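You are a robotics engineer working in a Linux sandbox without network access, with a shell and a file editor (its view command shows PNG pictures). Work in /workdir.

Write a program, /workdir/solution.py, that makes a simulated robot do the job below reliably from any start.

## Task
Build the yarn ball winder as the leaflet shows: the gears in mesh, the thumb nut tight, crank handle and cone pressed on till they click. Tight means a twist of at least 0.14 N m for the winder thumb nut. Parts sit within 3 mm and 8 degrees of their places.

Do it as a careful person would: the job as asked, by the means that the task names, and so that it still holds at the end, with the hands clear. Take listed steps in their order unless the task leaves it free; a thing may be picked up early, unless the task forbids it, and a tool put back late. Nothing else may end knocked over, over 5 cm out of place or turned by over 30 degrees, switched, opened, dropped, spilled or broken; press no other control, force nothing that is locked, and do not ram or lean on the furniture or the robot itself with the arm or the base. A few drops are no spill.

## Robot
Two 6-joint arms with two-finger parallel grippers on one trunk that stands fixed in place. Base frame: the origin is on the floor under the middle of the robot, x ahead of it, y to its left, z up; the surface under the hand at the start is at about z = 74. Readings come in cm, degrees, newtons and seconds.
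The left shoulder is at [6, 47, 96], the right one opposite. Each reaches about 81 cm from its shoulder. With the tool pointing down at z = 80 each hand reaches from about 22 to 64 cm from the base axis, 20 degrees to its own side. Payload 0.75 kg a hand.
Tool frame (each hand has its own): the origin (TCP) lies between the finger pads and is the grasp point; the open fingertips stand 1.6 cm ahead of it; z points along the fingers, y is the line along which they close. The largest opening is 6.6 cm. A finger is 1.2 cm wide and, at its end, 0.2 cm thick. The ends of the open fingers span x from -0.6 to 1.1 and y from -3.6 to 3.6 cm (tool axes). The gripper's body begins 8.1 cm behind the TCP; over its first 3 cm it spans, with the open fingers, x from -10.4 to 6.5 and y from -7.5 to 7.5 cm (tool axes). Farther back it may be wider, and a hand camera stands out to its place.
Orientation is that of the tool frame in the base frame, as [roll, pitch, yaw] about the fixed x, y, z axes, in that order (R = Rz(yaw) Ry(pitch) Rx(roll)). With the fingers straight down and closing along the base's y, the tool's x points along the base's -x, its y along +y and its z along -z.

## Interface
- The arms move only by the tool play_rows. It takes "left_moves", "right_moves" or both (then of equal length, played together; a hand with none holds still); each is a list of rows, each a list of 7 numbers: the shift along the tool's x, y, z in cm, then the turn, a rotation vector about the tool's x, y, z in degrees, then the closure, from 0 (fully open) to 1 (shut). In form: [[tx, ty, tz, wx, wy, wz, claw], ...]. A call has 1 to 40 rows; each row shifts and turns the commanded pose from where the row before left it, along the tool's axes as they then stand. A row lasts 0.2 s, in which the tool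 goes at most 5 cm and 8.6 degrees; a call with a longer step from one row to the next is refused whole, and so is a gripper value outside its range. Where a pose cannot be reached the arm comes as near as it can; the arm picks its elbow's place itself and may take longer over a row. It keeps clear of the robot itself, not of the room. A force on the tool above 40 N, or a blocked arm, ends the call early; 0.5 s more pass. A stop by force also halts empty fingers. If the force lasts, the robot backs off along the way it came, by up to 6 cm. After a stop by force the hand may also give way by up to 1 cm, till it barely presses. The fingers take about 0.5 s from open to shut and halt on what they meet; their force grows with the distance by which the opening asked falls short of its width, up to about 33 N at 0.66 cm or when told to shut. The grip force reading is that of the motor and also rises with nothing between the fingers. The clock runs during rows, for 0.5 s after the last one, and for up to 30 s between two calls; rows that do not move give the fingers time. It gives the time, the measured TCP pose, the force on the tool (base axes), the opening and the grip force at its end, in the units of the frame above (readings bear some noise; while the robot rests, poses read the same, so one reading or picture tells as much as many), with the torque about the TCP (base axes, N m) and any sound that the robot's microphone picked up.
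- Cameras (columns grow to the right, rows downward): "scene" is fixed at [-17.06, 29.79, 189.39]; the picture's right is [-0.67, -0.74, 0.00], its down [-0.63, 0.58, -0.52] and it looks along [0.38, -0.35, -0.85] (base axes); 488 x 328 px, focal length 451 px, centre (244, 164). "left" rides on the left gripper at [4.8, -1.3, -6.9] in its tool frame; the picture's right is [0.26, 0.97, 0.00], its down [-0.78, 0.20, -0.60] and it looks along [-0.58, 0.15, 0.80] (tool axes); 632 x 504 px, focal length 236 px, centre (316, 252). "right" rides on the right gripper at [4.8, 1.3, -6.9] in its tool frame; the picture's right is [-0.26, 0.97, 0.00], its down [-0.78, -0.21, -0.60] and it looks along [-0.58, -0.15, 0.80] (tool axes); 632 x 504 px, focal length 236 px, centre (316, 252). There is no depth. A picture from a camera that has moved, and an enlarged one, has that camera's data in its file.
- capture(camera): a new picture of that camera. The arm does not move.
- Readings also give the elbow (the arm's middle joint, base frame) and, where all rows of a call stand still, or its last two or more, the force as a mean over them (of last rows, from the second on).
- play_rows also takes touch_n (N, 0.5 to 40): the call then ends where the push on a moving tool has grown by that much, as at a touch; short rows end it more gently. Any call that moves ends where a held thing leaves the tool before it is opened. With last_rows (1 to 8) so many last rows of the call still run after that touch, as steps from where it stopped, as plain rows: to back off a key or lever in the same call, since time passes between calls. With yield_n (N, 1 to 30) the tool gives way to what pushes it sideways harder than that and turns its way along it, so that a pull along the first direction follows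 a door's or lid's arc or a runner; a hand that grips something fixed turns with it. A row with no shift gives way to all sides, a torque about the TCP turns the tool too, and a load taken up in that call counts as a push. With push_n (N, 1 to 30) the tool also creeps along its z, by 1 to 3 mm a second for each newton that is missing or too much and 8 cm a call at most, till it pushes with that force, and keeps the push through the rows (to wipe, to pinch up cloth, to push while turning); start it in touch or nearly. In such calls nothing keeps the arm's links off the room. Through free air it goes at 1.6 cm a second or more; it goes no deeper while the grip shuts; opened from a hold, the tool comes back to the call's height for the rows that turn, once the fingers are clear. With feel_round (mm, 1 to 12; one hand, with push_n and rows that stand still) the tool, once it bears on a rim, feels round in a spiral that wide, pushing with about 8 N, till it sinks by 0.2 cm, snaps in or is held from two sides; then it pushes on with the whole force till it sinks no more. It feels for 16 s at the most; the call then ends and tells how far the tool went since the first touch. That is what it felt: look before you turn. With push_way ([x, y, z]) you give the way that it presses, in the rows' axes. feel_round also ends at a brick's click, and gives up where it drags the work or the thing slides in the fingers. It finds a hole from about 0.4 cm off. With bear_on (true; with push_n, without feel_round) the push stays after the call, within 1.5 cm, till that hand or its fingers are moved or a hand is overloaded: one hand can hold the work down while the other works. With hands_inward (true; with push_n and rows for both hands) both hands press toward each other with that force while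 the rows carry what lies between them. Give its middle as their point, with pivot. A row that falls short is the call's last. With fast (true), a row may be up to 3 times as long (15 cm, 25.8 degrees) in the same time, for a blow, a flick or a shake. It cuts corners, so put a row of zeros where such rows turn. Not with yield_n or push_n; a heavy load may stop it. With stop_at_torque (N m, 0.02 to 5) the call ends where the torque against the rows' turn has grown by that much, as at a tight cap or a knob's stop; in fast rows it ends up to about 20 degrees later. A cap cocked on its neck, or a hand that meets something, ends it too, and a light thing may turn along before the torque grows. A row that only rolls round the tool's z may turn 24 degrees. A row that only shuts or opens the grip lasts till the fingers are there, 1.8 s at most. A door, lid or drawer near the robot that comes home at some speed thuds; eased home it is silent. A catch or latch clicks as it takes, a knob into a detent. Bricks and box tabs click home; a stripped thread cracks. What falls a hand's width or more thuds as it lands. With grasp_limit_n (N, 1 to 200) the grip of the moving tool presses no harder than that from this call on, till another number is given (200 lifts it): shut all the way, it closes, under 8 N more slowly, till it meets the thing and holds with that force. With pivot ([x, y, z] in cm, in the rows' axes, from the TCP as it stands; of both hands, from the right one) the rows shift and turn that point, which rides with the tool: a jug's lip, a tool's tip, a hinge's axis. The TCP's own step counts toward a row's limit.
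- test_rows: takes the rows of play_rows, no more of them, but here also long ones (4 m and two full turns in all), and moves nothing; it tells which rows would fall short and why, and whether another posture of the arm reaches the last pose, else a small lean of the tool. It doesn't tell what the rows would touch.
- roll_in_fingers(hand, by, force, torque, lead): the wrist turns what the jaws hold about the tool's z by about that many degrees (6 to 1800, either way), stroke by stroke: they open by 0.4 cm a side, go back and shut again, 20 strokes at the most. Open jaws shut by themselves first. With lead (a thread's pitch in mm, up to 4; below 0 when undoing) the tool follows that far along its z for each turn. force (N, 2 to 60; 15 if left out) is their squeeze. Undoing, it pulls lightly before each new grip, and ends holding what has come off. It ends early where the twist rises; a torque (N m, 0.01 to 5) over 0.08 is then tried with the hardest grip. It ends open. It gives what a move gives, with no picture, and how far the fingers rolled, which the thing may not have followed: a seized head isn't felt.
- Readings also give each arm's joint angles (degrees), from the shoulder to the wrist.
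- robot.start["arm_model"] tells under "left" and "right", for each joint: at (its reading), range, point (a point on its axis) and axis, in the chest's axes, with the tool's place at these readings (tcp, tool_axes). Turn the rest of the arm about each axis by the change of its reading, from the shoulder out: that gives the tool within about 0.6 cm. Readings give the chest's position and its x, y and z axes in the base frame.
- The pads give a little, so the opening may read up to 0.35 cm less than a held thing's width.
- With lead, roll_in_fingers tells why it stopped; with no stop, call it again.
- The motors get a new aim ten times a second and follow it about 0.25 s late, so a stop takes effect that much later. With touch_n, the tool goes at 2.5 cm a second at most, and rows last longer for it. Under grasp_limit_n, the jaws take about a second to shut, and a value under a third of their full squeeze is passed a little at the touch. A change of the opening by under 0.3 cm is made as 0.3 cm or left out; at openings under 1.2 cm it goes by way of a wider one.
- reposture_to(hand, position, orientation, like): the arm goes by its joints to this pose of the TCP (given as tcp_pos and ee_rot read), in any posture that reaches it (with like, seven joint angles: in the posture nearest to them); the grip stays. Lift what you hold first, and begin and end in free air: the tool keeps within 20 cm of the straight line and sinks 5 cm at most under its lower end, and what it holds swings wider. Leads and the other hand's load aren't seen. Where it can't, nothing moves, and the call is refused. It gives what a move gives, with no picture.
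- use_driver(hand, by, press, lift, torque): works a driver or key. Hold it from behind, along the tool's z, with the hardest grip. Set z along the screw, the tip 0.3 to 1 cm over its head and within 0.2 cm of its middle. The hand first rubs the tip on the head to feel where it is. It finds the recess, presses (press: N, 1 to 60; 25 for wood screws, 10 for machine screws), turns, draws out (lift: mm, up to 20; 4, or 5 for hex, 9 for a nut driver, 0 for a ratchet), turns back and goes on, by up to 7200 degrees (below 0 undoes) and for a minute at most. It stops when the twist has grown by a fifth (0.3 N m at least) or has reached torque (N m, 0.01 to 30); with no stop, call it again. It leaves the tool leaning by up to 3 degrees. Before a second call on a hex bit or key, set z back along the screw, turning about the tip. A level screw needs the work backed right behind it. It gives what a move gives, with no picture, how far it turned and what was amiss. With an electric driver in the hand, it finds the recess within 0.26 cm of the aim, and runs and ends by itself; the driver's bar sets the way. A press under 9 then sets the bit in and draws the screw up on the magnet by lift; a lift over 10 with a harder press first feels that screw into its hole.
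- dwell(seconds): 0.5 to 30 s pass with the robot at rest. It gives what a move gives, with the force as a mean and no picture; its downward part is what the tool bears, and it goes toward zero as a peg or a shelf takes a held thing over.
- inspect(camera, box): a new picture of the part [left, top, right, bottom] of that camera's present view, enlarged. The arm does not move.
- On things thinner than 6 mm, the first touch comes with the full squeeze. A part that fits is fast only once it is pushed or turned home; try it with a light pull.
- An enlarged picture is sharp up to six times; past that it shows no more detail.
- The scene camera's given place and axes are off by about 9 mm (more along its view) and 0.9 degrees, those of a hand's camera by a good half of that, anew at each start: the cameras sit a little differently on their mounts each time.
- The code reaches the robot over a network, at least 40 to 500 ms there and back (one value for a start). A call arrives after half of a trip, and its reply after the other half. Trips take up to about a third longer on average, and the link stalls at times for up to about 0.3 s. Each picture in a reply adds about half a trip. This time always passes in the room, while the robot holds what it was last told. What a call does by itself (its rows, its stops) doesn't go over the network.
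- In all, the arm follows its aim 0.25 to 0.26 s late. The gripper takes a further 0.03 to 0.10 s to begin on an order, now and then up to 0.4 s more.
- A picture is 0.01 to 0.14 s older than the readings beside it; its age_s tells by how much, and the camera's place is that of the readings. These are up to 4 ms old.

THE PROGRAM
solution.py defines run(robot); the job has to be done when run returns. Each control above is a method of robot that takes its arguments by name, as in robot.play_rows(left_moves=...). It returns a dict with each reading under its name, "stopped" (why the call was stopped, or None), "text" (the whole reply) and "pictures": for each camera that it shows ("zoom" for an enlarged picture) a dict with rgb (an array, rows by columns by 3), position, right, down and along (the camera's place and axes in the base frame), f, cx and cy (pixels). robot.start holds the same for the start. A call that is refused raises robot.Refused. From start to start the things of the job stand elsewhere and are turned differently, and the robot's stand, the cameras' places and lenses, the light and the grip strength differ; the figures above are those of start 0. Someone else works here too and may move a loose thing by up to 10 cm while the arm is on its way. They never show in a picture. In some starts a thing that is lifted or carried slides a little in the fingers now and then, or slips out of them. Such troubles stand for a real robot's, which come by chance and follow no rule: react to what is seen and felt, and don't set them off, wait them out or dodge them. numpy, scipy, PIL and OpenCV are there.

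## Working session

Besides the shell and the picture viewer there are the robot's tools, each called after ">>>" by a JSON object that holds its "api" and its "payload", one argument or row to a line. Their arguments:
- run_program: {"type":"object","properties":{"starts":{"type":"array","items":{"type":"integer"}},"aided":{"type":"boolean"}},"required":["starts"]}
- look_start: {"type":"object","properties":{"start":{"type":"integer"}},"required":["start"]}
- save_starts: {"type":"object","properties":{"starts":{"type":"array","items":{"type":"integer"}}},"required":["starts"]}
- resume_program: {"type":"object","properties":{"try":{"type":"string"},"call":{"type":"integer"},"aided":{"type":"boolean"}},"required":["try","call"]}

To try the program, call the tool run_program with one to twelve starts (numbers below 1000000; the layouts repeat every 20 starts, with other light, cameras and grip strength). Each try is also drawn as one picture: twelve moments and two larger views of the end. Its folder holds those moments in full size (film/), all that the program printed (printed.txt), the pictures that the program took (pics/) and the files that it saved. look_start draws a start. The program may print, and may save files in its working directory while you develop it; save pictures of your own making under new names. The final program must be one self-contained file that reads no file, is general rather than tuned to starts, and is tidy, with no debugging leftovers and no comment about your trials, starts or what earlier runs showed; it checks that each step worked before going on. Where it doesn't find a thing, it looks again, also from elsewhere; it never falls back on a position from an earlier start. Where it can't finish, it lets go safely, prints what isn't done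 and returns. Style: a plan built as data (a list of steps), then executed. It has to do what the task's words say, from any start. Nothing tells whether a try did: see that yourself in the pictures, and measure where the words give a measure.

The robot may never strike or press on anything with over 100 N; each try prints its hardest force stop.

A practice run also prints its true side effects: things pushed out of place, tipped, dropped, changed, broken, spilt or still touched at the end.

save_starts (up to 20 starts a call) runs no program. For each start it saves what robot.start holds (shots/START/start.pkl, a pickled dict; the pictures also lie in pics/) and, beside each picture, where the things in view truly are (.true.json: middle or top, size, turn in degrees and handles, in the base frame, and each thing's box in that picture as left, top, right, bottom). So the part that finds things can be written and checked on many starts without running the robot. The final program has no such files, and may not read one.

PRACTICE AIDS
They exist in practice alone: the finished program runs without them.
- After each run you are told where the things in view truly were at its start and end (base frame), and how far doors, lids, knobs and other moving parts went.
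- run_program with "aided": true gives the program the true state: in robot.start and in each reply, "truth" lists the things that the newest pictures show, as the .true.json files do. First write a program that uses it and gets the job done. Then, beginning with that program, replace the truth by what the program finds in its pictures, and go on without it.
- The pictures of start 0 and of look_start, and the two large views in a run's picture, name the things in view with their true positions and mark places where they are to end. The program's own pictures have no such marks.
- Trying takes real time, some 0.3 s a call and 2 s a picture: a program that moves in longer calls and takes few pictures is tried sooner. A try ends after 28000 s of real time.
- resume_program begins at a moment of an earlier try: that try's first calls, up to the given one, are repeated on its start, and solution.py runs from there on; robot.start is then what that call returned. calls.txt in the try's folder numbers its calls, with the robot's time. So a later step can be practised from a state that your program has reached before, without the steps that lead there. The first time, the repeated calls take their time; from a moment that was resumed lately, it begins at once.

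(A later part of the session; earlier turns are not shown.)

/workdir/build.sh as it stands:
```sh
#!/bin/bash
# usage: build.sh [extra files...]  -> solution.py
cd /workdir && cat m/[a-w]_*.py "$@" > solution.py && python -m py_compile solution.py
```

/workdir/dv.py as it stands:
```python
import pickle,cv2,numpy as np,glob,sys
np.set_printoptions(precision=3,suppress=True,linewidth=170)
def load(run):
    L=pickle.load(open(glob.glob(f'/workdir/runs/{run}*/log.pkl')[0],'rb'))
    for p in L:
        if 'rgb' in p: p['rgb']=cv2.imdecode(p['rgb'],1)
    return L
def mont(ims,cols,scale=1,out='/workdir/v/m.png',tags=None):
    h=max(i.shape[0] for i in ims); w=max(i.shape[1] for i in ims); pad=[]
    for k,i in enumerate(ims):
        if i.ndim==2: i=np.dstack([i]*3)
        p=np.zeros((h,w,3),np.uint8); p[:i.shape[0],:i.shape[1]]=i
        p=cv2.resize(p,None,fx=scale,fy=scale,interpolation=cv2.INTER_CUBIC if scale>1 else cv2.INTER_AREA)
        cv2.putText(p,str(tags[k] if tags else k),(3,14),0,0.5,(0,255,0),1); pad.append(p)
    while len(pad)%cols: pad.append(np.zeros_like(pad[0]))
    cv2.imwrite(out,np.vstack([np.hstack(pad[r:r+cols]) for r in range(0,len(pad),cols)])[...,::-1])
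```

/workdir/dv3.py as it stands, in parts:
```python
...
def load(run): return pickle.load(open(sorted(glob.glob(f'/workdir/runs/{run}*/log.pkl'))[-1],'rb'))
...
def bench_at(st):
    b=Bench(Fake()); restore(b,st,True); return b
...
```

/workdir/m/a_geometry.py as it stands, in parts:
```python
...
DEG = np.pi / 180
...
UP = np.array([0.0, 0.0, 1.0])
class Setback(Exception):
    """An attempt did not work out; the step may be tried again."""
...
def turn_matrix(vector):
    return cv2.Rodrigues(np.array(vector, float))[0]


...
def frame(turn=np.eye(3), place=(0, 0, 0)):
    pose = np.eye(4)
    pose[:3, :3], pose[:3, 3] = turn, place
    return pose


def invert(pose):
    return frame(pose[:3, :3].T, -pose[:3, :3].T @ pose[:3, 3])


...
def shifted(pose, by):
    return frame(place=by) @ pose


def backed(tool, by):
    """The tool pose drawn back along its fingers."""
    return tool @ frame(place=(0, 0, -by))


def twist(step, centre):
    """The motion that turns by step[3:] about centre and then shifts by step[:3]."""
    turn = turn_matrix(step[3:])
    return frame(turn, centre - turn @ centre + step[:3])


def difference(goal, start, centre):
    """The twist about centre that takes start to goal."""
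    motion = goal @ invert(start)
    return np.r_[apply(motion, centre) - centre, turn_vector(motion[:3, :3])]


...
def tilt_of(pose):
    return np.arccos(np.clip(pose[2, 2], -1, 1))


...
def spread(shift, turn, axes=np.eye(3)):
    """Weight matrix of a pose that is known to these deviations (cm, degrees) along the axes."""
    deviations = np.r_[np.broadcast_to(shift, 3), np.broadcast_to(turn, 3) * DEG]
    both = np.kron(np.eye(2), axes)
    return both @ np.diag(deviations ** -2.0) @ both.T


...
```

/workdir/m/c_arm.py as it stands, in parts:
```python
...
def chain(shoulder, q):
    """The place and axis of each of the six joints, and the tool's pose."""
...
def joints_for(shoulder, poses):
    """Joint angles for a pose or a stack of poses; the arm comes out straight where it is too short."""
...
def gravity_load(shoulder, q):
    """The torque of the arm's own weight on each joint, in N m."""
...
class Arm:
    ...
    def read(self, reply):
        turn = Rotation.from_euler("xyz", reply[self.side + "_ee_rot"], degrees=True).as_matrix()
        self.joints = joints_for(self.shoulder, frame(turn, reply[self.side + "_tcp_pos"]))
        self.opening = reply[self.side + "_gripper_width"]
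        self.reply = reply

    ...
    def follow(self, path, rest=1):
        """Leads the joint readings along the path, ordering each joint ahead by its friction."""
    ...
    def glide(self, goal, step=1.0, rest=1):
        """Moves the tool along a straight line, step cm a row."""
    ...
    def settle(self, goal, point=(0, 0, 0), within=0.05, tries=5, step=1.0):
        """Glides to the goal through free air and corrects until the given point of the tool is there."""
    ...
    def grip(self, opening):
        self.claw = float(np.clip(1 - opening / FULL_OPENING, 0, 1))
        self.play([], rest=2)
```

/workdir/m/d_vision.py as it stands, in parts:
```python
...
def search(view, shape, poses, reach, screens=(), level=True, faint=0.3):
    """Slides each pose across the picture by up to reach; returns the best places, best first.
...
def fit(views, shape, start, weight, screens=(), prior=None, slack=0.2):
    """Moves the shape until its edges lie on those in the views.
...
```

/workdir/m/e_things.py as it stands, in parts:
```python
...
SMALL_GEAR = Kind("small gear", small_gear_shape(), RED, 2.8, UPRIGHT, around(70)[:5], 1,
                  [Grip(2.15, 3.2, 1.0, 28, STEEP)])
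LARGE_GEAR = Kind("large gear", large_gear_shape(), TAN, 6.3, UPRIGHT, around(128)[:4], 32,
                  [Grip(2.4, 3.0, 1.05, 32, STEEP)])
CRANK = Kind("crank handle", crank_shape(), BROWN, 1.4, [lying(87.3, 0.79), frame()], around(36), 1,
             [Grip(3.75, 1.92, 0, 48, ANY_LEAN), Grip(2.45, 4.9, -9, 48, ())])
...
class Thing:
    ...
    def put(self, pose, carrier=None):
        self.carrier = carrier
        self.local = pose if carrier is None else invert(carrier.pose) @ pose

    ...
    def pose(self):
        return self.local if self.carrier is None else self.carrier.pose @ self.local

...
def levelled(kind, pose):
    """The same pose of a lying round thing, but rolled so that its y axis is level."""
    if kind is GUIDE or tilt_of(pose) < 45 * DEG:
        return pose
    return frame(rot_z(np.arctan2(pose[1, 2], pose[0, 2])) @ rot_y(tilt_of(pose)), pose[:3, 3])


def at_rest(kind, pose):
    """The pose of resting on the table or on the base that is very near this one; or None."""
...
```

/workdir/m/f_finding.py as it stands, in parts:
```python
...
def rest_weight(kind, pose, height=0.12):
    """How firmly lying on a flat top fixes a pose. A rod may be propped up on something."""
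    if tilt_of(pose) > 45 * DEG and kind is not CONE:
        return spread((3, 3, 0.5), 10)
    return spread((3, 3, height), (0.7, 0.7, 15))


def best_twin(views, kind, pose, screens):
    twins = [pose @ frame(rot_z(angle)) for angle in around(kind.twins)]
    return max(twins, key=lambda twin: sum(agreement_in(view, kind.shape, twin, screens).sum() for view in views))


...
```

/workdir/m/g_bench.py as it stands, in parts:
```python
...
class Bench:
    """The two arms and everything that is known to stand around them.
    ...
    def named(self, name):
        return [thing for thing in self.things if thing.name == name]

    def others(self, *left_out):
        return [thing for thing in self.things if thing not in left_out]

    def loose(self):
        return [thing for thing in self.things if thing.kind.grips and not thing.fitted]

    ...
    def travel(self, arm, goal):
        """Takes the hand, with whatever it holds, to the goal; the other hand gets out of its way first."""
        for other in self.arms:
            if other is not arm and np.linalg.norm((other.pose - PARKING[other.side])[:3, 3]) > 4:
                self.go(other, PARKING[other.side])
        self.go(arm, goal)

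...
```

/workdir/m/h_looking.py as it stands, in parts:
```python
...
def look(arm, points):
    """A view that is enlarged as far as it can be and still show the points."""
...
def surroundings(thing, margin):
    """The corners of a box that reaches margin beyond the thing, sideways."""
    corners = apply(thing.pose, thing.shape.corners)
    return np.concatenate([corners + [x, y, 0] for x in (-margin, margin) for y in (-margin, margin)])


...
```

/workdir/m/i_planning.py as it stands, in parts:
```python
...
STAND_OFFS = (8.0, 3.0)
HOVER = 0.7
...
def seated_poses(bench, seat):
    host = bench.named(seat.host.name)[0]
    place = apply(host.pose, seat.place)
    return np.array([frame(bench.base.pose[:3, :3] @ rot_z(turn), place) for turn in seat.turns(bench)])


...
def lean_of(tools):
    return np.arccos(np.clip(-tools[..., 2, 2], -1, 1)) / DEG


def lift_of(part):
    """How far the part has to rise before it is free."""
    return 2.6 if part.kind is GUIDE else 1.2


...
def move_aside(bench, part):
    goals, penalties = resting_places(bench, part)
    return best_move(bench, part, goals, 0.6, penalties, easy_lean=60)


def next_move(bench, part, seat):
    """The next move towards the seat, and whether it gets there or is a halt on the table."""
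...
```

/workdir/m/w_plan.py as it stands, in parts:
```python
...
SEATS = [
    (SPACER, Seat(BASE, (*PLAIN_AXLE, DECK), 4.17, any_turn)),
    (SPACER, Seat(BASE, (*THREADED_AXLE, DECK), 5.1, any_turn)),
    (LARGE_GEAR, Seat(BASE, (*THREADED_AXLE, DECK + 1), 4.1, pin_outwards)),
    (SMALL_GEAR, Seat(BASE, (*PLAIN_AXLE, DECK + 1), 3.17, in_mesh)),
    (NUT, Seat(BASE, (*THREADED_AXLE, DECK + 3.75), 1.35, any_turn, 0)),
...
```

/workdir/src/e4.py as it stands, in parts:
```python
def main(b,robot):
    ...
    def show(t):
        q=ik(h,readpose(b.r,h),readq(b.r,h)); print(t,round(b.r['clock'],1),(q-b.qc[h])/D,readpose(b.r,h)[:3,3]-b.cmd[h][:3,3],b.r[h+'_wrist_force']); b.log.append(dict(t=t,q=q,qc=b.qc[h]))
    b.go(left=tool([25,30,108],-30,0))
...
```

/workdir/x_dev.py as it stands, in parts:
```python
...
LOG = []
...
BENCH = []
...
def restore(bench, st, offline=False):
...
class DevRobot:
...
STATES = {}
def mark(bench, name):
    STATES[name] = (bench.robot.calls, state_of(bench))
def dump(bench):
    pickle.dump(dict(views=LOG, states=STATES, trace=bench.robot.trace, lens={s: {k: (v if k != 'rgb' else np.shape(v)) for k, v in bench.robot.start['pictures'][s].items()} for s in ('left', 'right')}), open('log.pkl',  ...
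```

```bash
cd /workdir && cat > m/j_handling.py <<'E'


# ---------------------------------------------------------------- measuring close up

SEEN = 0.4


def turned(part, axis, angles):
    """The part's pose turned about its middle by each of the angles (degrees)."""
    return [twist(np.r_[0, 0, 0, axis * angle * DEG], part.middle) @ part.pose for angle in angles]


def best_fit(view, part, starts, weight, screens):
    fits = [fit([view], part.shape, start, weight, screens, slack=0.3) for start in starts]
    best = max(fits, key=lambda found: found.score)
    twin = best_twin([view], part.kind, best.pose, screens)
    return fit([view], part.shape, twin, weight, screens, slack=0.1)


def measure_loose(bench, arm, part, reach):
    """Measures a part that lies within reach of its known place; returns whether it is there."""
    view, screens = look(arm, surroundings(part, reach)), bench.others(part)
    angles = np.arange(-12, 13, 4) if len(part.kind.headings) > 1 else [0]
    poses = turned(part, UP, np.r_[angles, angles + 180] if part.kind is CRANK else angles)
    starts = [part.pose] + search(view, part.shape, poses, reach, screens)[:3]
    found = best_fit(view, part, starts, rest_weight(part.kind, part.pose, 0.4), screens)
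    note("loose", part, found)
    if found.score > SEEN:
        part.put(levelled(part.kind, found.pose))
    return found.score > SEEN


def measure_held(bench, arm):
    """Measures how the part sits in the fingers; returns the view."""
    part = arm.held
    view = look(arm, surroundings(part, 1))
    poses = turned(part, arm.pose[:3, 1], np.arange(-18, 19, 6))
    starts = [part.pose] + search(view, part.shape, poses, 0.8, level=False)[:2]
    found = best_fit(view, part, starts, spread(0.3, 5), bench.others(part))
    note("held", part, found)
    if found.score < SEEN:
        raise Setback(f"the {part.name} cannot be made out in the fingers")
    part.put(found.pose, arm)
    return view


def measure_winder(bench, arm, views=()):
    """Measures the base and the gears on it from where the hand is."""
    base = bench.base
    views = [look(arm, surroundings(base, 0.5)), *views]
    found = fit(views, base.shape, base.pose, spread(0.15, 0.3), bench.others(base), bench.home, slack=0.3)
    note("base", base, found)
    base.put(found.pose)
    for gear in bench.things:
        if gear.fitted and gear.kind in (LARGE_GEAR, SMALL_GEAR):
            screens = bench.others(gear)
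            found = fit(views, gear.shape, gear.pose, spread(0.03, (0.2, 0.2, 5)), screens, slack=0.3)
            note("gear", gear, found)
            gear.put(found.pose, base)


# ---------------------------------------------------------------- taking and leaving parts

def take(bench, part, move):
    """Closes in on the part, looking again on the way, grips it and lifts it free."""
    arm = move.arm
    planned = part.pose @ move.grasp
    arm.grip(move.opening)
    bench.travel(arm, backed(planned, STAND_OFFS[0]))
    for stand_off, reach in zip(STAND_OFFS, (1.5, 0.6)):
        arm.settle(backed(part.pose @ move.grasp, stand_off), within=0.3)
        if not measure_loose(bench, arm, part, reach):
            raise Setback(f"the {part.name} is not where it was")
    arm.settle(part.pose @ move.grasp, within=0.12, tries=3, step=0.6)
    arm.grip(0)
    note("grip", arm.opening, move.width)
    if not -0.55 < arm.opening - move.width < 0.3:
        raise Setback(f"the fingers have missed the {part.name}")
    part.put(part.pose, arm)
    arm.held = part
    arm.glide(shifted(arm.pose, UP * (lift_of(part) + 0.5)), step=0.4)
    measure_held(bench, arm)


def bring(arm, pose, **how):
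    """Settles the hand so that the part which it holds has this pose."""
    arm.settle(pose @ invert(arm.held.local), arm.held.local[:3, 3], **how)


def let_go(bench, move, carrier=None):
    arm, part = move.arm, move.arm.held
    arm.follow([arm.joints])
    part.put(part.pose, carrier)
    arm.held = None
    arm.grip(move.opening)
    arm.glide(backed(arm.pose, 4), step=0.6)


def set_down(bench, move):
    """Stands the held part on the table."""
    arm, part = move.arm, move.arm.held
    above = shifted(move.goal, UP * (0.6 + HOVER))
    bench.travel(arm, above @ invert(part.local))
    measure_held(bench, arm)
    bring(arm, above, within=0.2)
    arm.glide(shifted(move.goal, -0.3 * UP) @ invert(part.local), step=0.25)
    let_go(bench, move)
    part.put(move.goal)
    measure_loose(bench, arm, part, 1.0)


def nearest_seated(bench, seat, pose):
    return max(seated_poses(bench, seat), key=lambda seated: np.trace(seated[:3, :3].T @ pose[:3, :3]))


def line_up(bench, move, seat):
    """Holds the part just above the way in to its seat; returns the pose that it is to have there."""
    arm, part, goal = move.arm, move.arm.held, move.goal
    for _ in range(4):
        measure_winder(bench, arm, [measure_held(bench, arm)])
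        goal = nearest_seated(bench, seat, goal)
        miss = difference(shifted(goal, UP * (seat.depth + HOVER)), part.pose, part.pose[:3, 3])
        note("miss", miss[:3], miss[3:] / DEG)
        if np.linalg.norm(miss[:3]) < 0.25 and np.linalg.norm(miss[3:]) < 1.5 * DEG:
            break
        bring(arm, shifted(goal, UP * (seat.depth + HOVER)), within=0.08, step=0.5)
    bring(arm, shifted(goal, UP * (seat.depth + 0.25)), within=0.04, tries=6, step=0.2)
    return goal


def lower(arm, goal, height, step=0.2):
    """Lowers the held part to that height above the goal; returns how high it truly stays."""
    arm.glide(shifted(goal, UP * height) @ invert(arm.held.local), step)
    note("lower", height, arm.held.pose[:3, 3] - goal[:3, 3], difference(arm.held.pose, goal, goal[:3, 3])[3:] / DEG, arm.reply[arm.side + "_wrist_force"])
    return arm.held.pose[2, 3] - goal[2, 3]
E
cat >> x_dev.py <<'E'
def note(tag, *a):
    out = []
    for x in a:
        if isinstance(x, Thing): th = x; out.append(x.name)
        elif isinstance(x, Fit):
            d = difference(x.pose, th.pose, th.middle); out.append(f"s{x.score:.2f} n{x.count} d{d[:3]} {np.round(d[3:]/DEG,1)}")
        elif isinstance(x, float): out.append(f"{x:.2f}")
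        else: out.append(str(np.round(x, 2)) if isinstance(x, (np.ndarray, list)) else str(x))
    b = BENCH[0] if BENCH else None
    if VERBOSE[0]: print(f"c{b.robot.calls if b else 0} v{len(LOG)-1} {tag}", *out)
    NOTES.append(f"c{b.robot.calls if b else 0} v{len(LOG)-1} {tag} " + ' '.join(out))
VERBOSE = [True]; NOTES = []
def begin(robot):
    """A bench, restored from the embedded state if there is one."""
    st = globals().get('RESUME')
    if st is None:
        bench = Bench(DevRobot(robot)); BENCH.append(bench); return bench
    st = pickle.loads(zlib.decompress(base64.b64decode(st)))
    dev = DevRobot(robot, st['calls']); dev.start = dict(robot.start, pictures={s: dict(p, rgb=np.zeros(p['rgb'], np.uint8)) for s, p in st['lens'].items()})
    if 'left_tcp_pos' not in dev.start: dev.start = dict(robot.dwell(seconds=0.5), pictures=dev.start['pictures']); dev.calls += 1
    bench = Bench(dev); BENCH.append(bench); restore(bench, st['state']); return bench
E
sed -i "s/open('log.pkl', 'wb'))/open('log.pkl', 'wb')); open('notes.txt', 'w').write('\\\\n'.join(NOTES))/" x_dev.py
cat > mkres.py <<'E'
# usage: mkres.py run mark -> x_state.py
import sys,pickle,glob,zlib,base64
d=sorted(glob.glob(f'/workdir/runs/{sys.argv[1]}*/log.pkl'))[-1]; L=pickle.load(open(d,'rb'))
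if len(sys.argv)<3: print({k:v[0] for k,v in L['states'].items()}); sys.exit()
calls,state=L['states'][sys.argv[2]]
open('x_state.py','w').write("\nRESUME = %r\n"%base64.b64encode(zlib.compress(pickle.dumps(dict(calls=calls,state=state,lens=L['lens'])))).decode())
print(d.split('/')[-2],'call',calls)
E
python mkres.py 011_start0 surveyed; python t21.py "[0,1]"
```

```text
011_start0 call 54
0 clear spacer:R8/8(0.8) spacer:R16/16(1.6) large :R0/0(0.3) small :R16/16(1.2) thumb :R0/0(0.3) crank :R0/0(0.2) cone:R50/52^R0/0(0.1) yarn g:L8/8(0.4) 13s
1 spacer:R16/16(1.9) spacer:L8/8^R0/0(0.6) large :R0/0(0.4) small :R32/32^R8/8(0.6) thumb :R0/0(1.2) crank :L35/52^R0/0(0.2) cone:R10/10_R53/52(5.6) yarn g:L24/24(1.9) 23s
```

```bash
cd /workdir && cat > x_run2.py <<'E'

def carry(bench, part, move, seat):
    arm = move.arm
    print('==', part.name, arm.side, 'lean', round(lean_of(part.pose @ move.grasp)), round(lean_of(move.goal @ move.grasp)), 'seat' if seat else 'aside')
    take(bench, part, move)
    if seat is None:
        return set_down(bench, move)
    bench.travel(arm, shifted(move.goal, UP * (seat.depth + HOVER)) @ invert(part.local))
    mark(bench, 'hover' + str(len(STATES)))
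    goal = line_up(bench, move, seat)
    note('start', part.pose[:3, 3] - goal[:3, 3])
    h = lower(arm, goal, seat.depth - 0.8)
    look(arm, surroundings(part, 1))
    if h > seat.depth - 0.4: raise Setback('blocked')
    h = lower(arm, goal, -0.2, 0.3)
    measure_held(bench, arm)
    note('end', part.pose[:3, 3] - goal[:3, 3])
    let_go(bench, move, bench.named(seat.host.name)[0])
    part.put(goal, part.carrier); part.fitted = True
    measure_winder(bench, arm)
    measure_loose(bench, arm, part, 0.3)
    part.put(part.pose, bench.named(seat.host.name)[0])

def run(robot):
    bench = begin(robot)
    try:
        for t in bench.loose():
            if tilt_of(t.pose) > 1:
                t.put(levelled(t.kind, t.pose)); r = at_rest(t.kind, t.pose)
                if r is not None: t.put(r)
        cr = bench.named(CRANK.name)[0]
        carry(bench, cr, move_aside(bench, cr), None)
        for kind, seat in SEATS[:4]:
            for k in range(3):
                ms = [(next_move(bench, p, seat), p) for p in bench.loose() if p.kind is kind]
                (m, last), p = min([m for m in ms if m[0][0]], key=lambda m: m[0][0].cost + 3 * (not m[0][1]))
                carry(bench, p, m, seat if last else None)
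                mark(bench, kind.name + str(len(STATES)))
                if last: break
    except Exception:
        traceback.print_exc(file=__import__('sys').stdout)
    dump(bench)
E
./build.sh x_dev.py x_state.py x_run2.py
```

```text
(no output)
```

>>> {"api": "resume_program", "payload": {
  "try": "011_start0",
  "call": 54,
  "aided": true
}}

```text
start 0: the program ran to its end; ended at 264 s after 86 calls; force stops 0; side effects: none; picture: runs/014_start0/film.png
truly, at the start (base frame, cm): brass spacer middle [31.8, 10.5, 74.5], turned 23.0 degrees; brass spacer middle [22.8, -25.4, 74.5], turned 44.0 degrees; large gear middle [38.0, -42.6, 75.7], turned 104.0 degrees; small gear middle [49.3, -2.7, 76.0], turned 88.0 degrees; yarn guide middle [45.2, 13.0, 80.0], turned -90.0 degrees; winder thumb nut middle [21.4, -6.6, 74.6], turned -87.0 degrees; crank handle middle [40.6, -4.1, 76.9], turned -117.0 degrees; winding cone middle [52.4, -18.4, 76.6], turned -33.0 degrees; parts holder middle [45.2, 10.0, 75.6], turned -90.0 degrees; safety pin box middle [42.5, 29.0, 74.8], turned -97.0 degrees; leaflet middle [67.1, -6.3, 87.3], turned -90.0 degrees; teal mailer right inner wall middle [32.8, 37.7, 74.1], turned to 0.0 degrees (shut 90.0, open 0.0); teal mailer right wall top middle [32.8, 41.4, 74.1], turned to 0.0 degrees (shut 90.0, open 0.0); teal mailer right outer wall middle [32.8, 45.2, 74.1], turned to 0.0 degrees (shut 90.0, open 0.0)
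truly, at the end (base frame, cm): brass spacer middle [38.2, -18.7, 76.5], turned -84.0 degrees; brass spacer middle [38.2, -9.5, 76.5], turned -15.0 degrees; large gear middle [47.4, -39.3, 75.7], turned 107.0 degrees; small gear middle [49.3, -2.7, 76.0], turned 88.0 degrees; yarn guide middle [45.2, 13.0, 80.0], turned -90.0 degrees; winder thumb nut middle [21.4, -6.6, 74.6], turned -87.0 degrees; crank handle middle [25.8, 0.1, 76.4], turned 59.0 degrees; winding cone middle [52.4, -18.4, 76.6], turned -33.0 degrees; teal mailer right inner wall middle [32.8, 37.7, 74.1], turned to 0.0 degrees (shut 90.0, open 0.0); teal mailer right wall top middle [32.8, 41.4, 74.1], turned to 0.0 degrees (shut 90.0, open 0.0); teal mailer right outer wall middle [32.8, 45.2, 74.1], turned to 0.0 degrees (shut 90.0, open 0.0); teal mailer right front ear middle [23.1, 46.1, 74.1], turned to -0.0 degrees (shut 90.0, open 0.0); safety pin box middle [42.5, 29.0, 74.8], turned -97.0 degrees; teal mailer right back ear middle [42.5, 46.1, 74.1], turned to 0.0 degrees (shut 90.0, open 0.0); teal mailer front wall middle [23.0, 59.0, 74.1], turned to 0.0 degrees (shut 90.0, open 0.0); teal mailer middle [32.8, 59.0, 74.1], turned -90.0 degrees
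truly, parts that move: teal mailer right inner wall turns from 90 (shut) to 0 (open) degrees: 0 at the start, 0 to 0 on the way, 0 at the end; teal mailer right wall top turns from 90 (shut) to 0 (open) degrees: 0 at the start, 0 to 0 on the way, 0 at the end; teal mailer right outer wall turns from 90 (shut) to 0 (open) degrees: 0 at the start, 0 to 0 on the way, 0 at the end; teal mailer right front ear turns from 90 (shut) to 0 (open) degrees: -0 at the start, -0 to -0 on the way, -0 at the end; teal mailer right back ear turns from 90 (shut) to 0 (open) degrees: 0 at the start, 0 to 0 on the way, 0 at the end; teal mailer front wall turns from 90 (shut) to 0 (open) degrees: 0 at the start, 0 to 0 on the way, 0 at the end
] [-1.3  0.7 -0.6]
c68 v3 held crank handle s0.54 n44 d[-0.01 -0.    0.03] [-0.2  0.4 -0. ]
c74 v4 loose crank handle s0.65 n65 d[ 0.04 -0.24  0.14] [-0.5 -0.1 -4.1]
== spacer right lean 8 8 seat
c79 v5 loose spacer s0.76 n112 d[ 0.01 -0.01  0.06] [ 0.  -0.1  0.3]
c82 v6 loose spacer s0.76 n112 d[-0.05 -0.06  0.02] [-0.   0.1 -0.3]
c86 v6 grip 2.09 2.20
c88 v7 held spacer s0.82 n80 d[-0.07 -0.05  0.  ] [ 0.1  0.1 -0. ]
c90 v8 held spacer s0.82 n79 d[ 0. -0.  0.] [ 0.1  0.1 -0. ]
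c91 v9 base base s0.82 n111 d[ 0.06 -0.06 -0.13] [0.3 0.  0.1]
c91 v9 miss [ 0.09 -0.1   0.12] [ 0.38 -0.23 -0.23]
c97 v9 start [-0.09 -0.14  4.19]
c98 v9 lower 3.37 [-0.05 -0.05  3.76] [-0.11  0.19 -0.06] [-5.3 -6.1  3. ]
c100 v10 lower -0.20 [-0.01 -0.    0.32] [-0.05  0.14  0.06] [ 0.1 -0.9  4.1]
c101 v11 held spacer s0.79 n61 d[-0. -0. -0.] [-0.1  0.   0. ]
c101 v11 end [-0.01 -0.    0.32]
c105 v12 base base s0.78 n91 d[-0.03  0.12 -0.05] [-0.3 -0.   0.1]
c106 v13 loose spacer s0.82 n97 d[-0.01 -0.18  0.15] [0.  0.1 0. ]
== spacer right lean 16 16 seat
c110 v14 loose spacer s0.83 n112 d[0.05 0.03 0.05] [-0.   0.2 -0.2]
c112 v15 loose spacer s0.81 n113 d[ 0.    0.02 -0.02] [ 0.2 -0.  -0.3]
c116 v15 grip 2.07 2.20
c118 v16 held spacer s0.78 n79 d[ 0.28 -0.14 -0.  ] [-0.3 -0.8  0.1]
c120 v17 held spacer s0.76 n79 d[-0.  0. -0.] [ 0.   0.  -0.1]
c121 v18 base base s0.72 n86 d[-0.14 -0.07  0.13] [-0.1  0.3 -0.1]
c121 v18 miss [-0.16 -0.12  0.01] [-0.21  0.47  0.14]
c125 v18 start [ 0.02 -0.01  5.28]
c126 v18 lower 4.30 [0.06 0.06 4.51] [ 0.18 -0.1   0.2 ] [-0.7  1.   4.3]
c128 v19 lower -0.20 [-0.02 -0.02  0.07] [ 0.04 -0.26  0.17] [-1.7 -1.1  6.7]
c129 v20 held spacer s0.79 n61 d[-0.    0.    0.05] [-1.2 -0.9 -0.1]
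c129 v20 end [-0.01 -0.03  0.13]
c133 v21 base base s0.65 n81 d[ 0.03 -0.02 -0.03] [-0.1  0.2 -0.1]
c134 v22 loose spacer s0.80 n95 d[-0.02 -0.01  0.05] [ 0.1 -0.2 -0.3]
== large gear right lean 0 1 seat
c138 v23 loose large gear s0.85 n332 d[-0.41 -0.06  0.09] [-0.5  0.1  0. ]
c140 v24 loose large gear s0.02 n275 d[-0.36  0.79  0.14] [  -0.2   -0.4 -122. ]
Traceback (most recent call last):
  File "solution.py", line 1652, in run
    carry(bench, p, m, seat if last else None)
    ~~~~~^^^^^^^^^^^^^^^^^^^^^^^^^^^^^^^^^^^^^
  File "solution.py", line 1620, in carry
    take(bench, part, move)
    ~~~~^^^^^^^^^^^^^^^^^^^
  File "solution.py", line 1464, in take
    raise Setback(f"the {part.name} is not where it was")
<run_path>.Setback: the large gear is not where it was
```

```bash
cd /workdir && head -5 runs/014_start0/notes.txt; python dv3.py 014 "[0,1,2,6,8,9,10,11,13]" 3 .66 1
```

```text
c59 v0 loose crank handle s0.53 n66 d[-0.07  0.01  0.08] [ 0.5 -0.   0.3]
c61 v1 loose crank handle s0.52 n62 d[ 0.    0.01 -0.04] [-0.3 -0.1  0.2]
c63 v1 grip 1.75 1.92
c65 v2 held crank handle s0.47 n43 d[-0.1  -0.22 -0.05] [-1.3  0.7 -0.6]
c68 v3 held crank handle s0.54 n44 d[-0.01 -0.    0.03] [-0.2  0.4 -0. ]
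```

View /workdir/v/m.png

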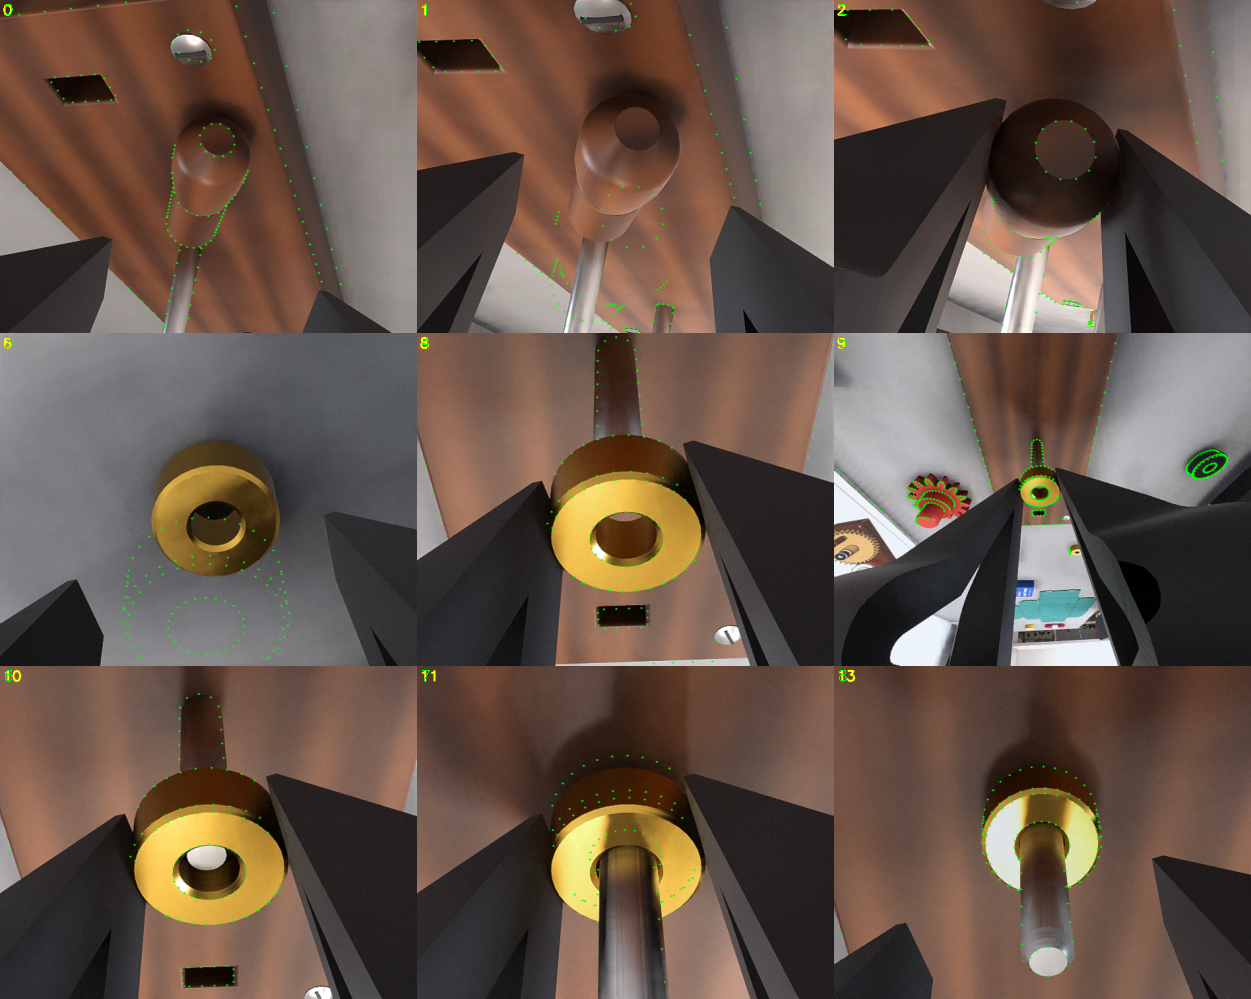

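```bash
cd /workdir && cat > tr.py <<'E'
# usage: tr.py run first last [side]: per call, last order (reconstructed) vs reading
args=__import__('sys').argv[1:]; __name__='x'; exec(open('/workdir/dv3.py').read())
L=load(args[0]); side=args[3] if len(args)>3 else 'right'
b=bench_at(L['views'][0]['state']); a=[x for x in b.arms if x.side==side][0]; last=None
for n,name,kw,r in L['trace']:
    a.read(r); q=a.joints
    if int(args[1])<=n<=int(args[2]):
        rows=np.array(kw.get(side+'_moves',np.zeros((0,7))))
        print(n,name,len(rows),'dq',np.round((q-last)/DEG,2) if last is not None else '', 'tcp',np.round(a.pose[:3,3],2),'cmd',np.round(rows[:,:3].sum(0),2),'F',r[side+'_wrist_force'],'T',r[side+'_ft_torque'],r[side+'_gripper_width'],r['stopped'] or '')
    last=q
E
python tr.py 014 89 100;  python tr.py 014 119 128
```

```text
89 play_rows 31 dq [  0.32  19.34 -51.15  -4.19  23.09  65.3 ] tcp [38.73 -8.83 82.43] cmd [  1.87 -20.72  -6.16] F [1.2, 1.4, 4.0] T [-0.19, 0.17, 0.01] 2.09 
92 play_rows 4 dq [-0.3   0.19  0.66  0.41 -1.12 -0.18] tcp [38.83 -8.97 81.98] cmd [ 0.17 -0.06  0.37] F [1.6, 2.0, 3.5] T [-0.29, 0.15, 0.09] 2.09 
93 play_rows 3 dq [-0.01  0.    0.1   0.01 -0.08 -0.32] tcp [38.81 -9.   81.93] cmd [-0.12 -0.03 -0.36] F [2.7, 3.1, -0.2] T [-0.08, 0.08, -0.02] 2.09 
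94 play_rows 3 dq [ 0.1  -0.03  0.47 -0.22 -0.66  0.08] tcp [38.77 -9.04 81.74] cmd [-0.05 -0.01 -0.13] F [8.3, 8.8, -0.6] T [-0.12, 0.3, -0.01] 2.09 
95 play_rows 4 dq [ 0.01  0.03 -0.65 -0.03  0.61  0.08] tcp [38.88 -8.9  82.01] cmd [-0.35 -0.5  -0.75] F [-2.4, -2.6, -4.0] T [0.17, -0.17, -0.04] 2.09 
96 play_rows 3 dq [ 0.01  0.02  0.2  -0.06  0.33  0.43] tcp [38.71 -9.08 81.89] cmd [0.26 0.58 0.36] F [10.6, 10.1, -2.9] T [-0.19, 0.22, 0.04] 2.09 
97 play_rows 4 dq [ 0.   -0.07  0.2   0.01 -0.33 -0.22] tcp [38.72 -9.07 81.86] cmd [-0.12 -0.16 -0.15] F [5.3, 5.8, -2.7] T [-0.12, 0.1, -0.02] 2.09 
98 play_rows 7 dq [-0.03  0.52 -0.02  0.24 -0.58 -0.19] tcp [38.76 -8.99 81.44] cmd [0.1  0.01 1.43] F [-5.3, -6.1, 3.0] T [-0.17, 0.2, 0.03] 2.09 
100 play_rows 16 dq [-0.01  3.69  0.64  0.49 -4.36 -0.95] tcp [38.81 -8.95 78.  ] cmd [ 0.23 -0.12  3.55] F [0.1, -0.9, 4.1] T [-0.31, 0.18, 0.1] 2.09 
119 play_rows 33 dq [-17.58 -35.31  53.34 -16.8   -2.24  96.04] tcp [ 38.81 -17.79  83.5 ] cmd [ -1.32 -29.35  -2.83] F [-1.7, -0.4, 4.0] T [-0.11, 0.18, -0.09] 2.07 
122 play_rows 5 dq [-0.03  0.6   0.33  0.   -0.46  0.08] tcp [ 38.68 -17.93  82.89] cmd [ 0.22 -0.16  0.39] F [-2.4, -3.2, 1.4] T [0.14, -0.16, 0.09] 2.07 
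123 play_rows 3 dq [-0.01 -0.02 -0.12  0.09  0.39 -0.2 ] tcp [ 38.65 -17.98  82.96] cmd [-0.34  0.39 -1.04] F [0.4, -0.5, -5.7] T [0.04, -0.07, 0.05] 2.07 
124 play_rows 3 dq [-0.04 -0.05  0.01  0.47 -0.03 -0.22] tcp [ 38.57 -17.92  82.95] cmd [ 0.07 -0.19  0.1 ] F [5.2, 5.6, -3.3] T [-0.32, 0.07, -0.05] 2.07 
125 play_rows 3 dq [ 0.01  0.03 -0.06 -0.38 -0.1   0.21] tcp [ 38.69 -17.91  82.98] cmd [-0.12  0.07 -0.06] F [3.8, 5.2, -3.1] T [-0.17, 0.17, -0.13] 2.07 
126 play_rows 7 dq [-0.01  0.76  0.44 -0.28 -1.52  0.22] tcp [ 38.73 -17.85  82.21] cmd [ 0.63 -0.17  1.78] F [-0.7, 1.0, 4.3] T [-0.26, 0.2, -0.1] 2.07 
128 play_rows 18 dq [ 0.11  5.23  1.17 -2.03 -5.96  3.15] tcp [ 38.64 -17.93  77.78] cmd [1.45 0.28 4.25] F [-1.7, -1.1, 6.7] T [-0.16, 0.27, -0.15] 2.05 
```

```bash
cd /workdir && cat > tq.py <<'E'
# usage: tq.py run first last [side]: order-reading and joint torques
args=__import__('sys').argv[1:]; __name__='x'; exec(open('/workdir/dv3.py').read())
def jac(a,q):
    pl,ax,tool=chain(a.shoulder,q); return np.c_[np.cross(ax,(tool[:3,3]-pl)/100),ax]
def series(run,side='right'):
    L=load(run); v=L['views'][0]; b=bench_at(v['state']); a=[x for x in b.arms if x.side==side][0]
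    cmd=chain(a.shoulder,a.order)[2]; last=a.joints; out=[]
    for n,name,kw,r in L['trace']:
        if n<=v['call']: continue
        a.read(r); q=a.joints
        rows=np.array(kw.get(side+'_moves',np.zeros((0,7))))
        o0=joints_for(a.shoulder,cmd)
        for row in rows: cmd=cmd@frame(turn_matrix(row[3:6]*DEG),row[:3])
        if name=='reposture_to' and kw['hand']==side: cmd=frame(Rotation.from_euler('xyz',kw['orientation'],degrees=True).as_matrix(),kw['position'])
        o=joints_for(a.shoulder,cmd); F=r.get(side+'_mean force',r[side+'_wrist_force'])
        if len(rows): out.append((n,len(rows),(q-last)/DEG,(q-o)/DEG,jac(a,q)@np.r_[F,r[side+'_ft_torque']],q/DEG,gravity_load(a.shoulder,q),(o-o0)/DEG))
        last=q
    return out
if args:
  for n,k,dq,lag,tau,q,g,do in series(args[0],args[3] if len(args)>3 else 'right'):
    if int(args[1])<=n<=int(args[2]): print(n,k,'dq',dq.round(2),'lag',lag.round(2),'tau',tau.round(2))
E
python tq.py 014 76 128
```

```text
77 33 dq [  16.57   30.33   16.61    8.95  -41.63 -139.24] lag [-0.29  0.5  -0.24 -0.26 -0.03  0.11] tau [-0.1  -1.19 -1.18 -0.15  0.11 -0.05]
78 3 dq [ 0.49 -0.03  0.44  0.37  0.26 -0.01] lag [-0.    1.06  0.05 -0.06 -0.49  0.09] tau [ 0.07  0.21 -1.23  0.02 -1.19 -0.02]
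80 7 dq [ 0.78  7.56  1.7   1.57 -9.75 -1.42] lag [-0.2   0.55 -0.65 -0.3   0.61  0.39] tau [-0.19 -1.53 -1.59 -0.1  -0.1  -0.05]
81 3 dq [ 0.21  0.04  0.75  0.1  -0.77 -0.24] lag [-0.1   0.61 -0.43 -0.37  0.32  0.39] tau [-0.11 -0.68 -1.43  0.   -0.32  0.  ]
83 7 dq [ 0.73  4.98  0.72  1.92 -6.01 -1.34] lag [ 0.08  0.35 -0.43 -0.61  0.15  0.67] tau [-0.05 -1.6  -1.41 -0.09 -0.04 -0.1 ]
84 3 dq [-0.15  0.16 -0.01  0.64  0.48 -0.82] lag [ 0.22  0.32 -0.41 -0.18 -0.1   0.08] tau [ 0.03 -0.7  -0.39 -0.07 -0.23 -0.06]
85 3 dq [-0.07  0.17  0.01 -0.6  -0.32  0.82] lag [ 0.18  0.42 -0.38 -0.22  0.26  0.31] tau [ 0.15 -0.66 -0.48  0.24  0.22  0.06]
86 2 dq [-0.04  0.    0.07  0.09 -0.13 -0.22] lag [ 0.14  0.42 -0.31 -0.12  0.13  0.09] tau [ 0.03 -0.9  -1.14  0.11 -0.11  0.01]
87 7 dq [ 0.08 -2.42  0.1  -0.65  3.    0.81] lag [ 0.27  1.84 -0.25  0.25 -0.45 -0.23] tau [ 0.05  1.13 -0.89  0.21 -1.16  0.06]
89 31 dq [  0.32  19.34 -51.15  -4.19  23.09  65.3 ] lag [ 0.1   0.83 -0.7  -0.14  0.43  0.08] tau [-0.25 -1.74 -1.14 -0.04  0.01  0.01]
92 4 dq [-0.3   0.19  0.66  0.41 -1.12 -0.18] lag [ 0.1   0.93 -0.72 -0.13  0.45  0.28] tau [ 0.15 -1.76 -1.49 -0.01 -0.19 -0.06]
93 3 dq [-0.01  0.    0.1   0.01 -0.08 -0.32] lag [-0.06  1.41 -0.69  0.13  0.41 -0.02] tau [-0.   -0.37 -1.26  0.07 -0.71  0.03]
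94 3 dq [ 0.1  -0.03  0.47 -0.22 -0.66  0.08] lag [-0.05  1.53 -0.2   0.07 -0.27 -0.17] tau [-0.2  -1.15 -3.76  0.22 -2.12  0.04]
95 4 dq [ 0.01  0.03 -0.65 -0.03  0.61  0.08] lag [-0.05  1.68  0.56  0.02 -0.46 -0.26] tau [-0.    2.22  2.04 -0.08  0.47  0.02]
96 3 dq [ 0.01  0.02  0.2  -0.06  0.33  0.43] lag [-0.05  1.85 -0.33 -0.24 -0.19  0.07] tau [-0.57 -0.37 -4.01 -0.05 -2.64 -0.02]
97 4 dq [ 0.   -0.07  0.2   0.01 -0.33 -0.22] lag [-0.04  1.94 -0.1  -0.32 -0.15  0.2 ] tau [-0.08  0.36 -1.86  0.05 -1.41  0.03]
98 7 dq [-0.03  0.52 -0.02  0.24 -0.58 -0.19] lag [-0.06  0.86 -0.29 -0.3   0.6   0.32] tau [-0.   -0.03  2.3  -0.07  1.87 -0.01]
100 16 dq [-0.01  3.69  0.64  0.49 -4.36 -0.95] lag [-0.07  0.73 -0.35 -0.32  0.72  0.22] tau [-0.23 -1.56 -0.46 -0.18  0.46 -0.07]
102 2 dq [ 0.01 -0.    0.12  0.01 -0.12 -0.01] lag [-0.03  1.24 -0.03 -0.29 -0.25  0.18] tau [ 0.25 -0.47 -1.74  0.01 -1.14 -0.08]
103 2 dq [-0.02  0.01 -0.01  0.05  0.1  -0.04] lag [-0.05  1.25 -0.04 -0.24 -0.15  0.14] tau [-0.06 -0.37 -1.13  0.04 -0.88 -0.02]
104 9 dq [-0.51 -4.19 -0.4  -0.47  4.78  0.15] lag [ 0.17  2.3   0.41 -0.05 -0.23 -0.1 ] tau [ 0.62  2.78  0.86  0.04 -0.67 -0.07]
107 2 dq [-0.   -0.02 -0.16 -0.06  0.09  0.04] lag [ 0.17  2.28  0.25 -0.11 -0.14 -0.06] tau [ 0.08  2.49  0.57 -0.09 -0.74 -0.04]
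108 15 dq [ 20.57  13.14 -28.79 -10.39   2.81  72.  ] lag [-0.18  0.68  0.63  0.09 -0.16 -0.34] tau [-0.33  1.01  3.13  0.07  2.46  0.01]
109 3 dq [ 0.1   0.53  0.05 -0.21  0.07  0.69] lag [-0.19  0.76 -0.18 -0.01  0.11  0.04] tau [-0.42 -0.15  1.29  0.07  1.19  0.06]
111 7 dq [-0.08  7.58 -5.9   0.35 -2.12 -0.09] lag [ 0.15  0.55  0.62 -0.11 -0.07  0.33] tau [ 0.45  0.06  2.07  0.06  2.14 -0.04]
113 8 dq [-0.03  5.46 -4.65 -0.35 -0.58  0.18] lag [ 0.28  0.65  0.59 -0.06 -0.04  0.14] tau [ 0.02  1.1   3.2   0.07  2.91 -0.04]
114 3 dq [-0.31  0.06 -0.46  0.31  0.25 -0.48] lag [ 0.08  1.72  0.1  -0.01  0.21 -0.05] tau [ 0.09 -1.05 -2.41 -0.14 -1.86 -0.05]
115 3 dq [ 0.   -0.11  0.83 -0.01 -0.31  0.13] lag [-0.3   1.7  -0.06  0.22  0.1  -0.28] tau [ 0.5  -3.11 -4.78  0.08 -3.3   0.07]
116 2 dq [-0.09 -0.1   0.27 -0.17 -0.34  0.22] lag [-0.39  1.59  0.2   0.05 -0.24 -0.06] tau [-0.05 -3.56 -5.28 -0.04 -3.59  0.04]
117 7 dq [ 0.26 -0.7   0.06 -0.31  1.89  0.18] lag [-0.01  2.7  -0.12 -0.16  0.14  0.22] tau [ 0.82  0.07 -4.33  0.09 -4.36 -0.  ]
119 33 dq [-17.58 -35.31  53.34 -16.8   -2.24  96.04] lag [ 0.12  0.53 -0.16  0.15  0.2   0.04] tau [ 0.03 -1.43 -0.96 -0.1   0.1   0.02]
122 5 dq [-0.03  0.6   0.33  0.   -0.46  0.08] lag [ 0.13  0.76 -0.1  -0.19  0.01  0.4 ] tau [-0.29 -0.3   0.92 -0.05  0.61 -0.02]
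123 3 dq [-0.01 -0.02 -0.12  0.09  0.39 -0.2 ] lag [ 0.14  1.9   0.28 -0.26  0.09  0.46] tau [-0.23  2.36  1.29  0.15 -0.18 -0.02]
124 3 dq [-0.04 -0.05  0.01  0.47 -0.03 -0.22] lag [ 0.11  2.   -0.2   0.13  0.33  0.34] tau [ 0.34  0.72 -1.73 -0.25 -1.25 -0.03]
125 3 dq [ 0.01  0.03 -0.06 -0.38 -0.1   0.21] lag [ 0.1   2.14 -0.3   0.16  0.37  0.24] tau [ 0.52  0.75 -1.37  0.1  -1.09  0.05]
126 7 dq [-0.01  0.76  0.44 -0.28 -1.52  0.22] lag [ 0.07  0.66 -0.33  0.23  0.38 -0.07] tau [ 0.42 -1.55 -0.77 -0.    0.34 -0.01]
128 18 dq [ 0.11  5.23  1.17 -2.03 -5.96  3.15] lag [ 0.19  0.42  0.03 -0.07  0.36  0.29] tau [-0.04 -2.21 -0.34  0.03  0.81  0.04]
```

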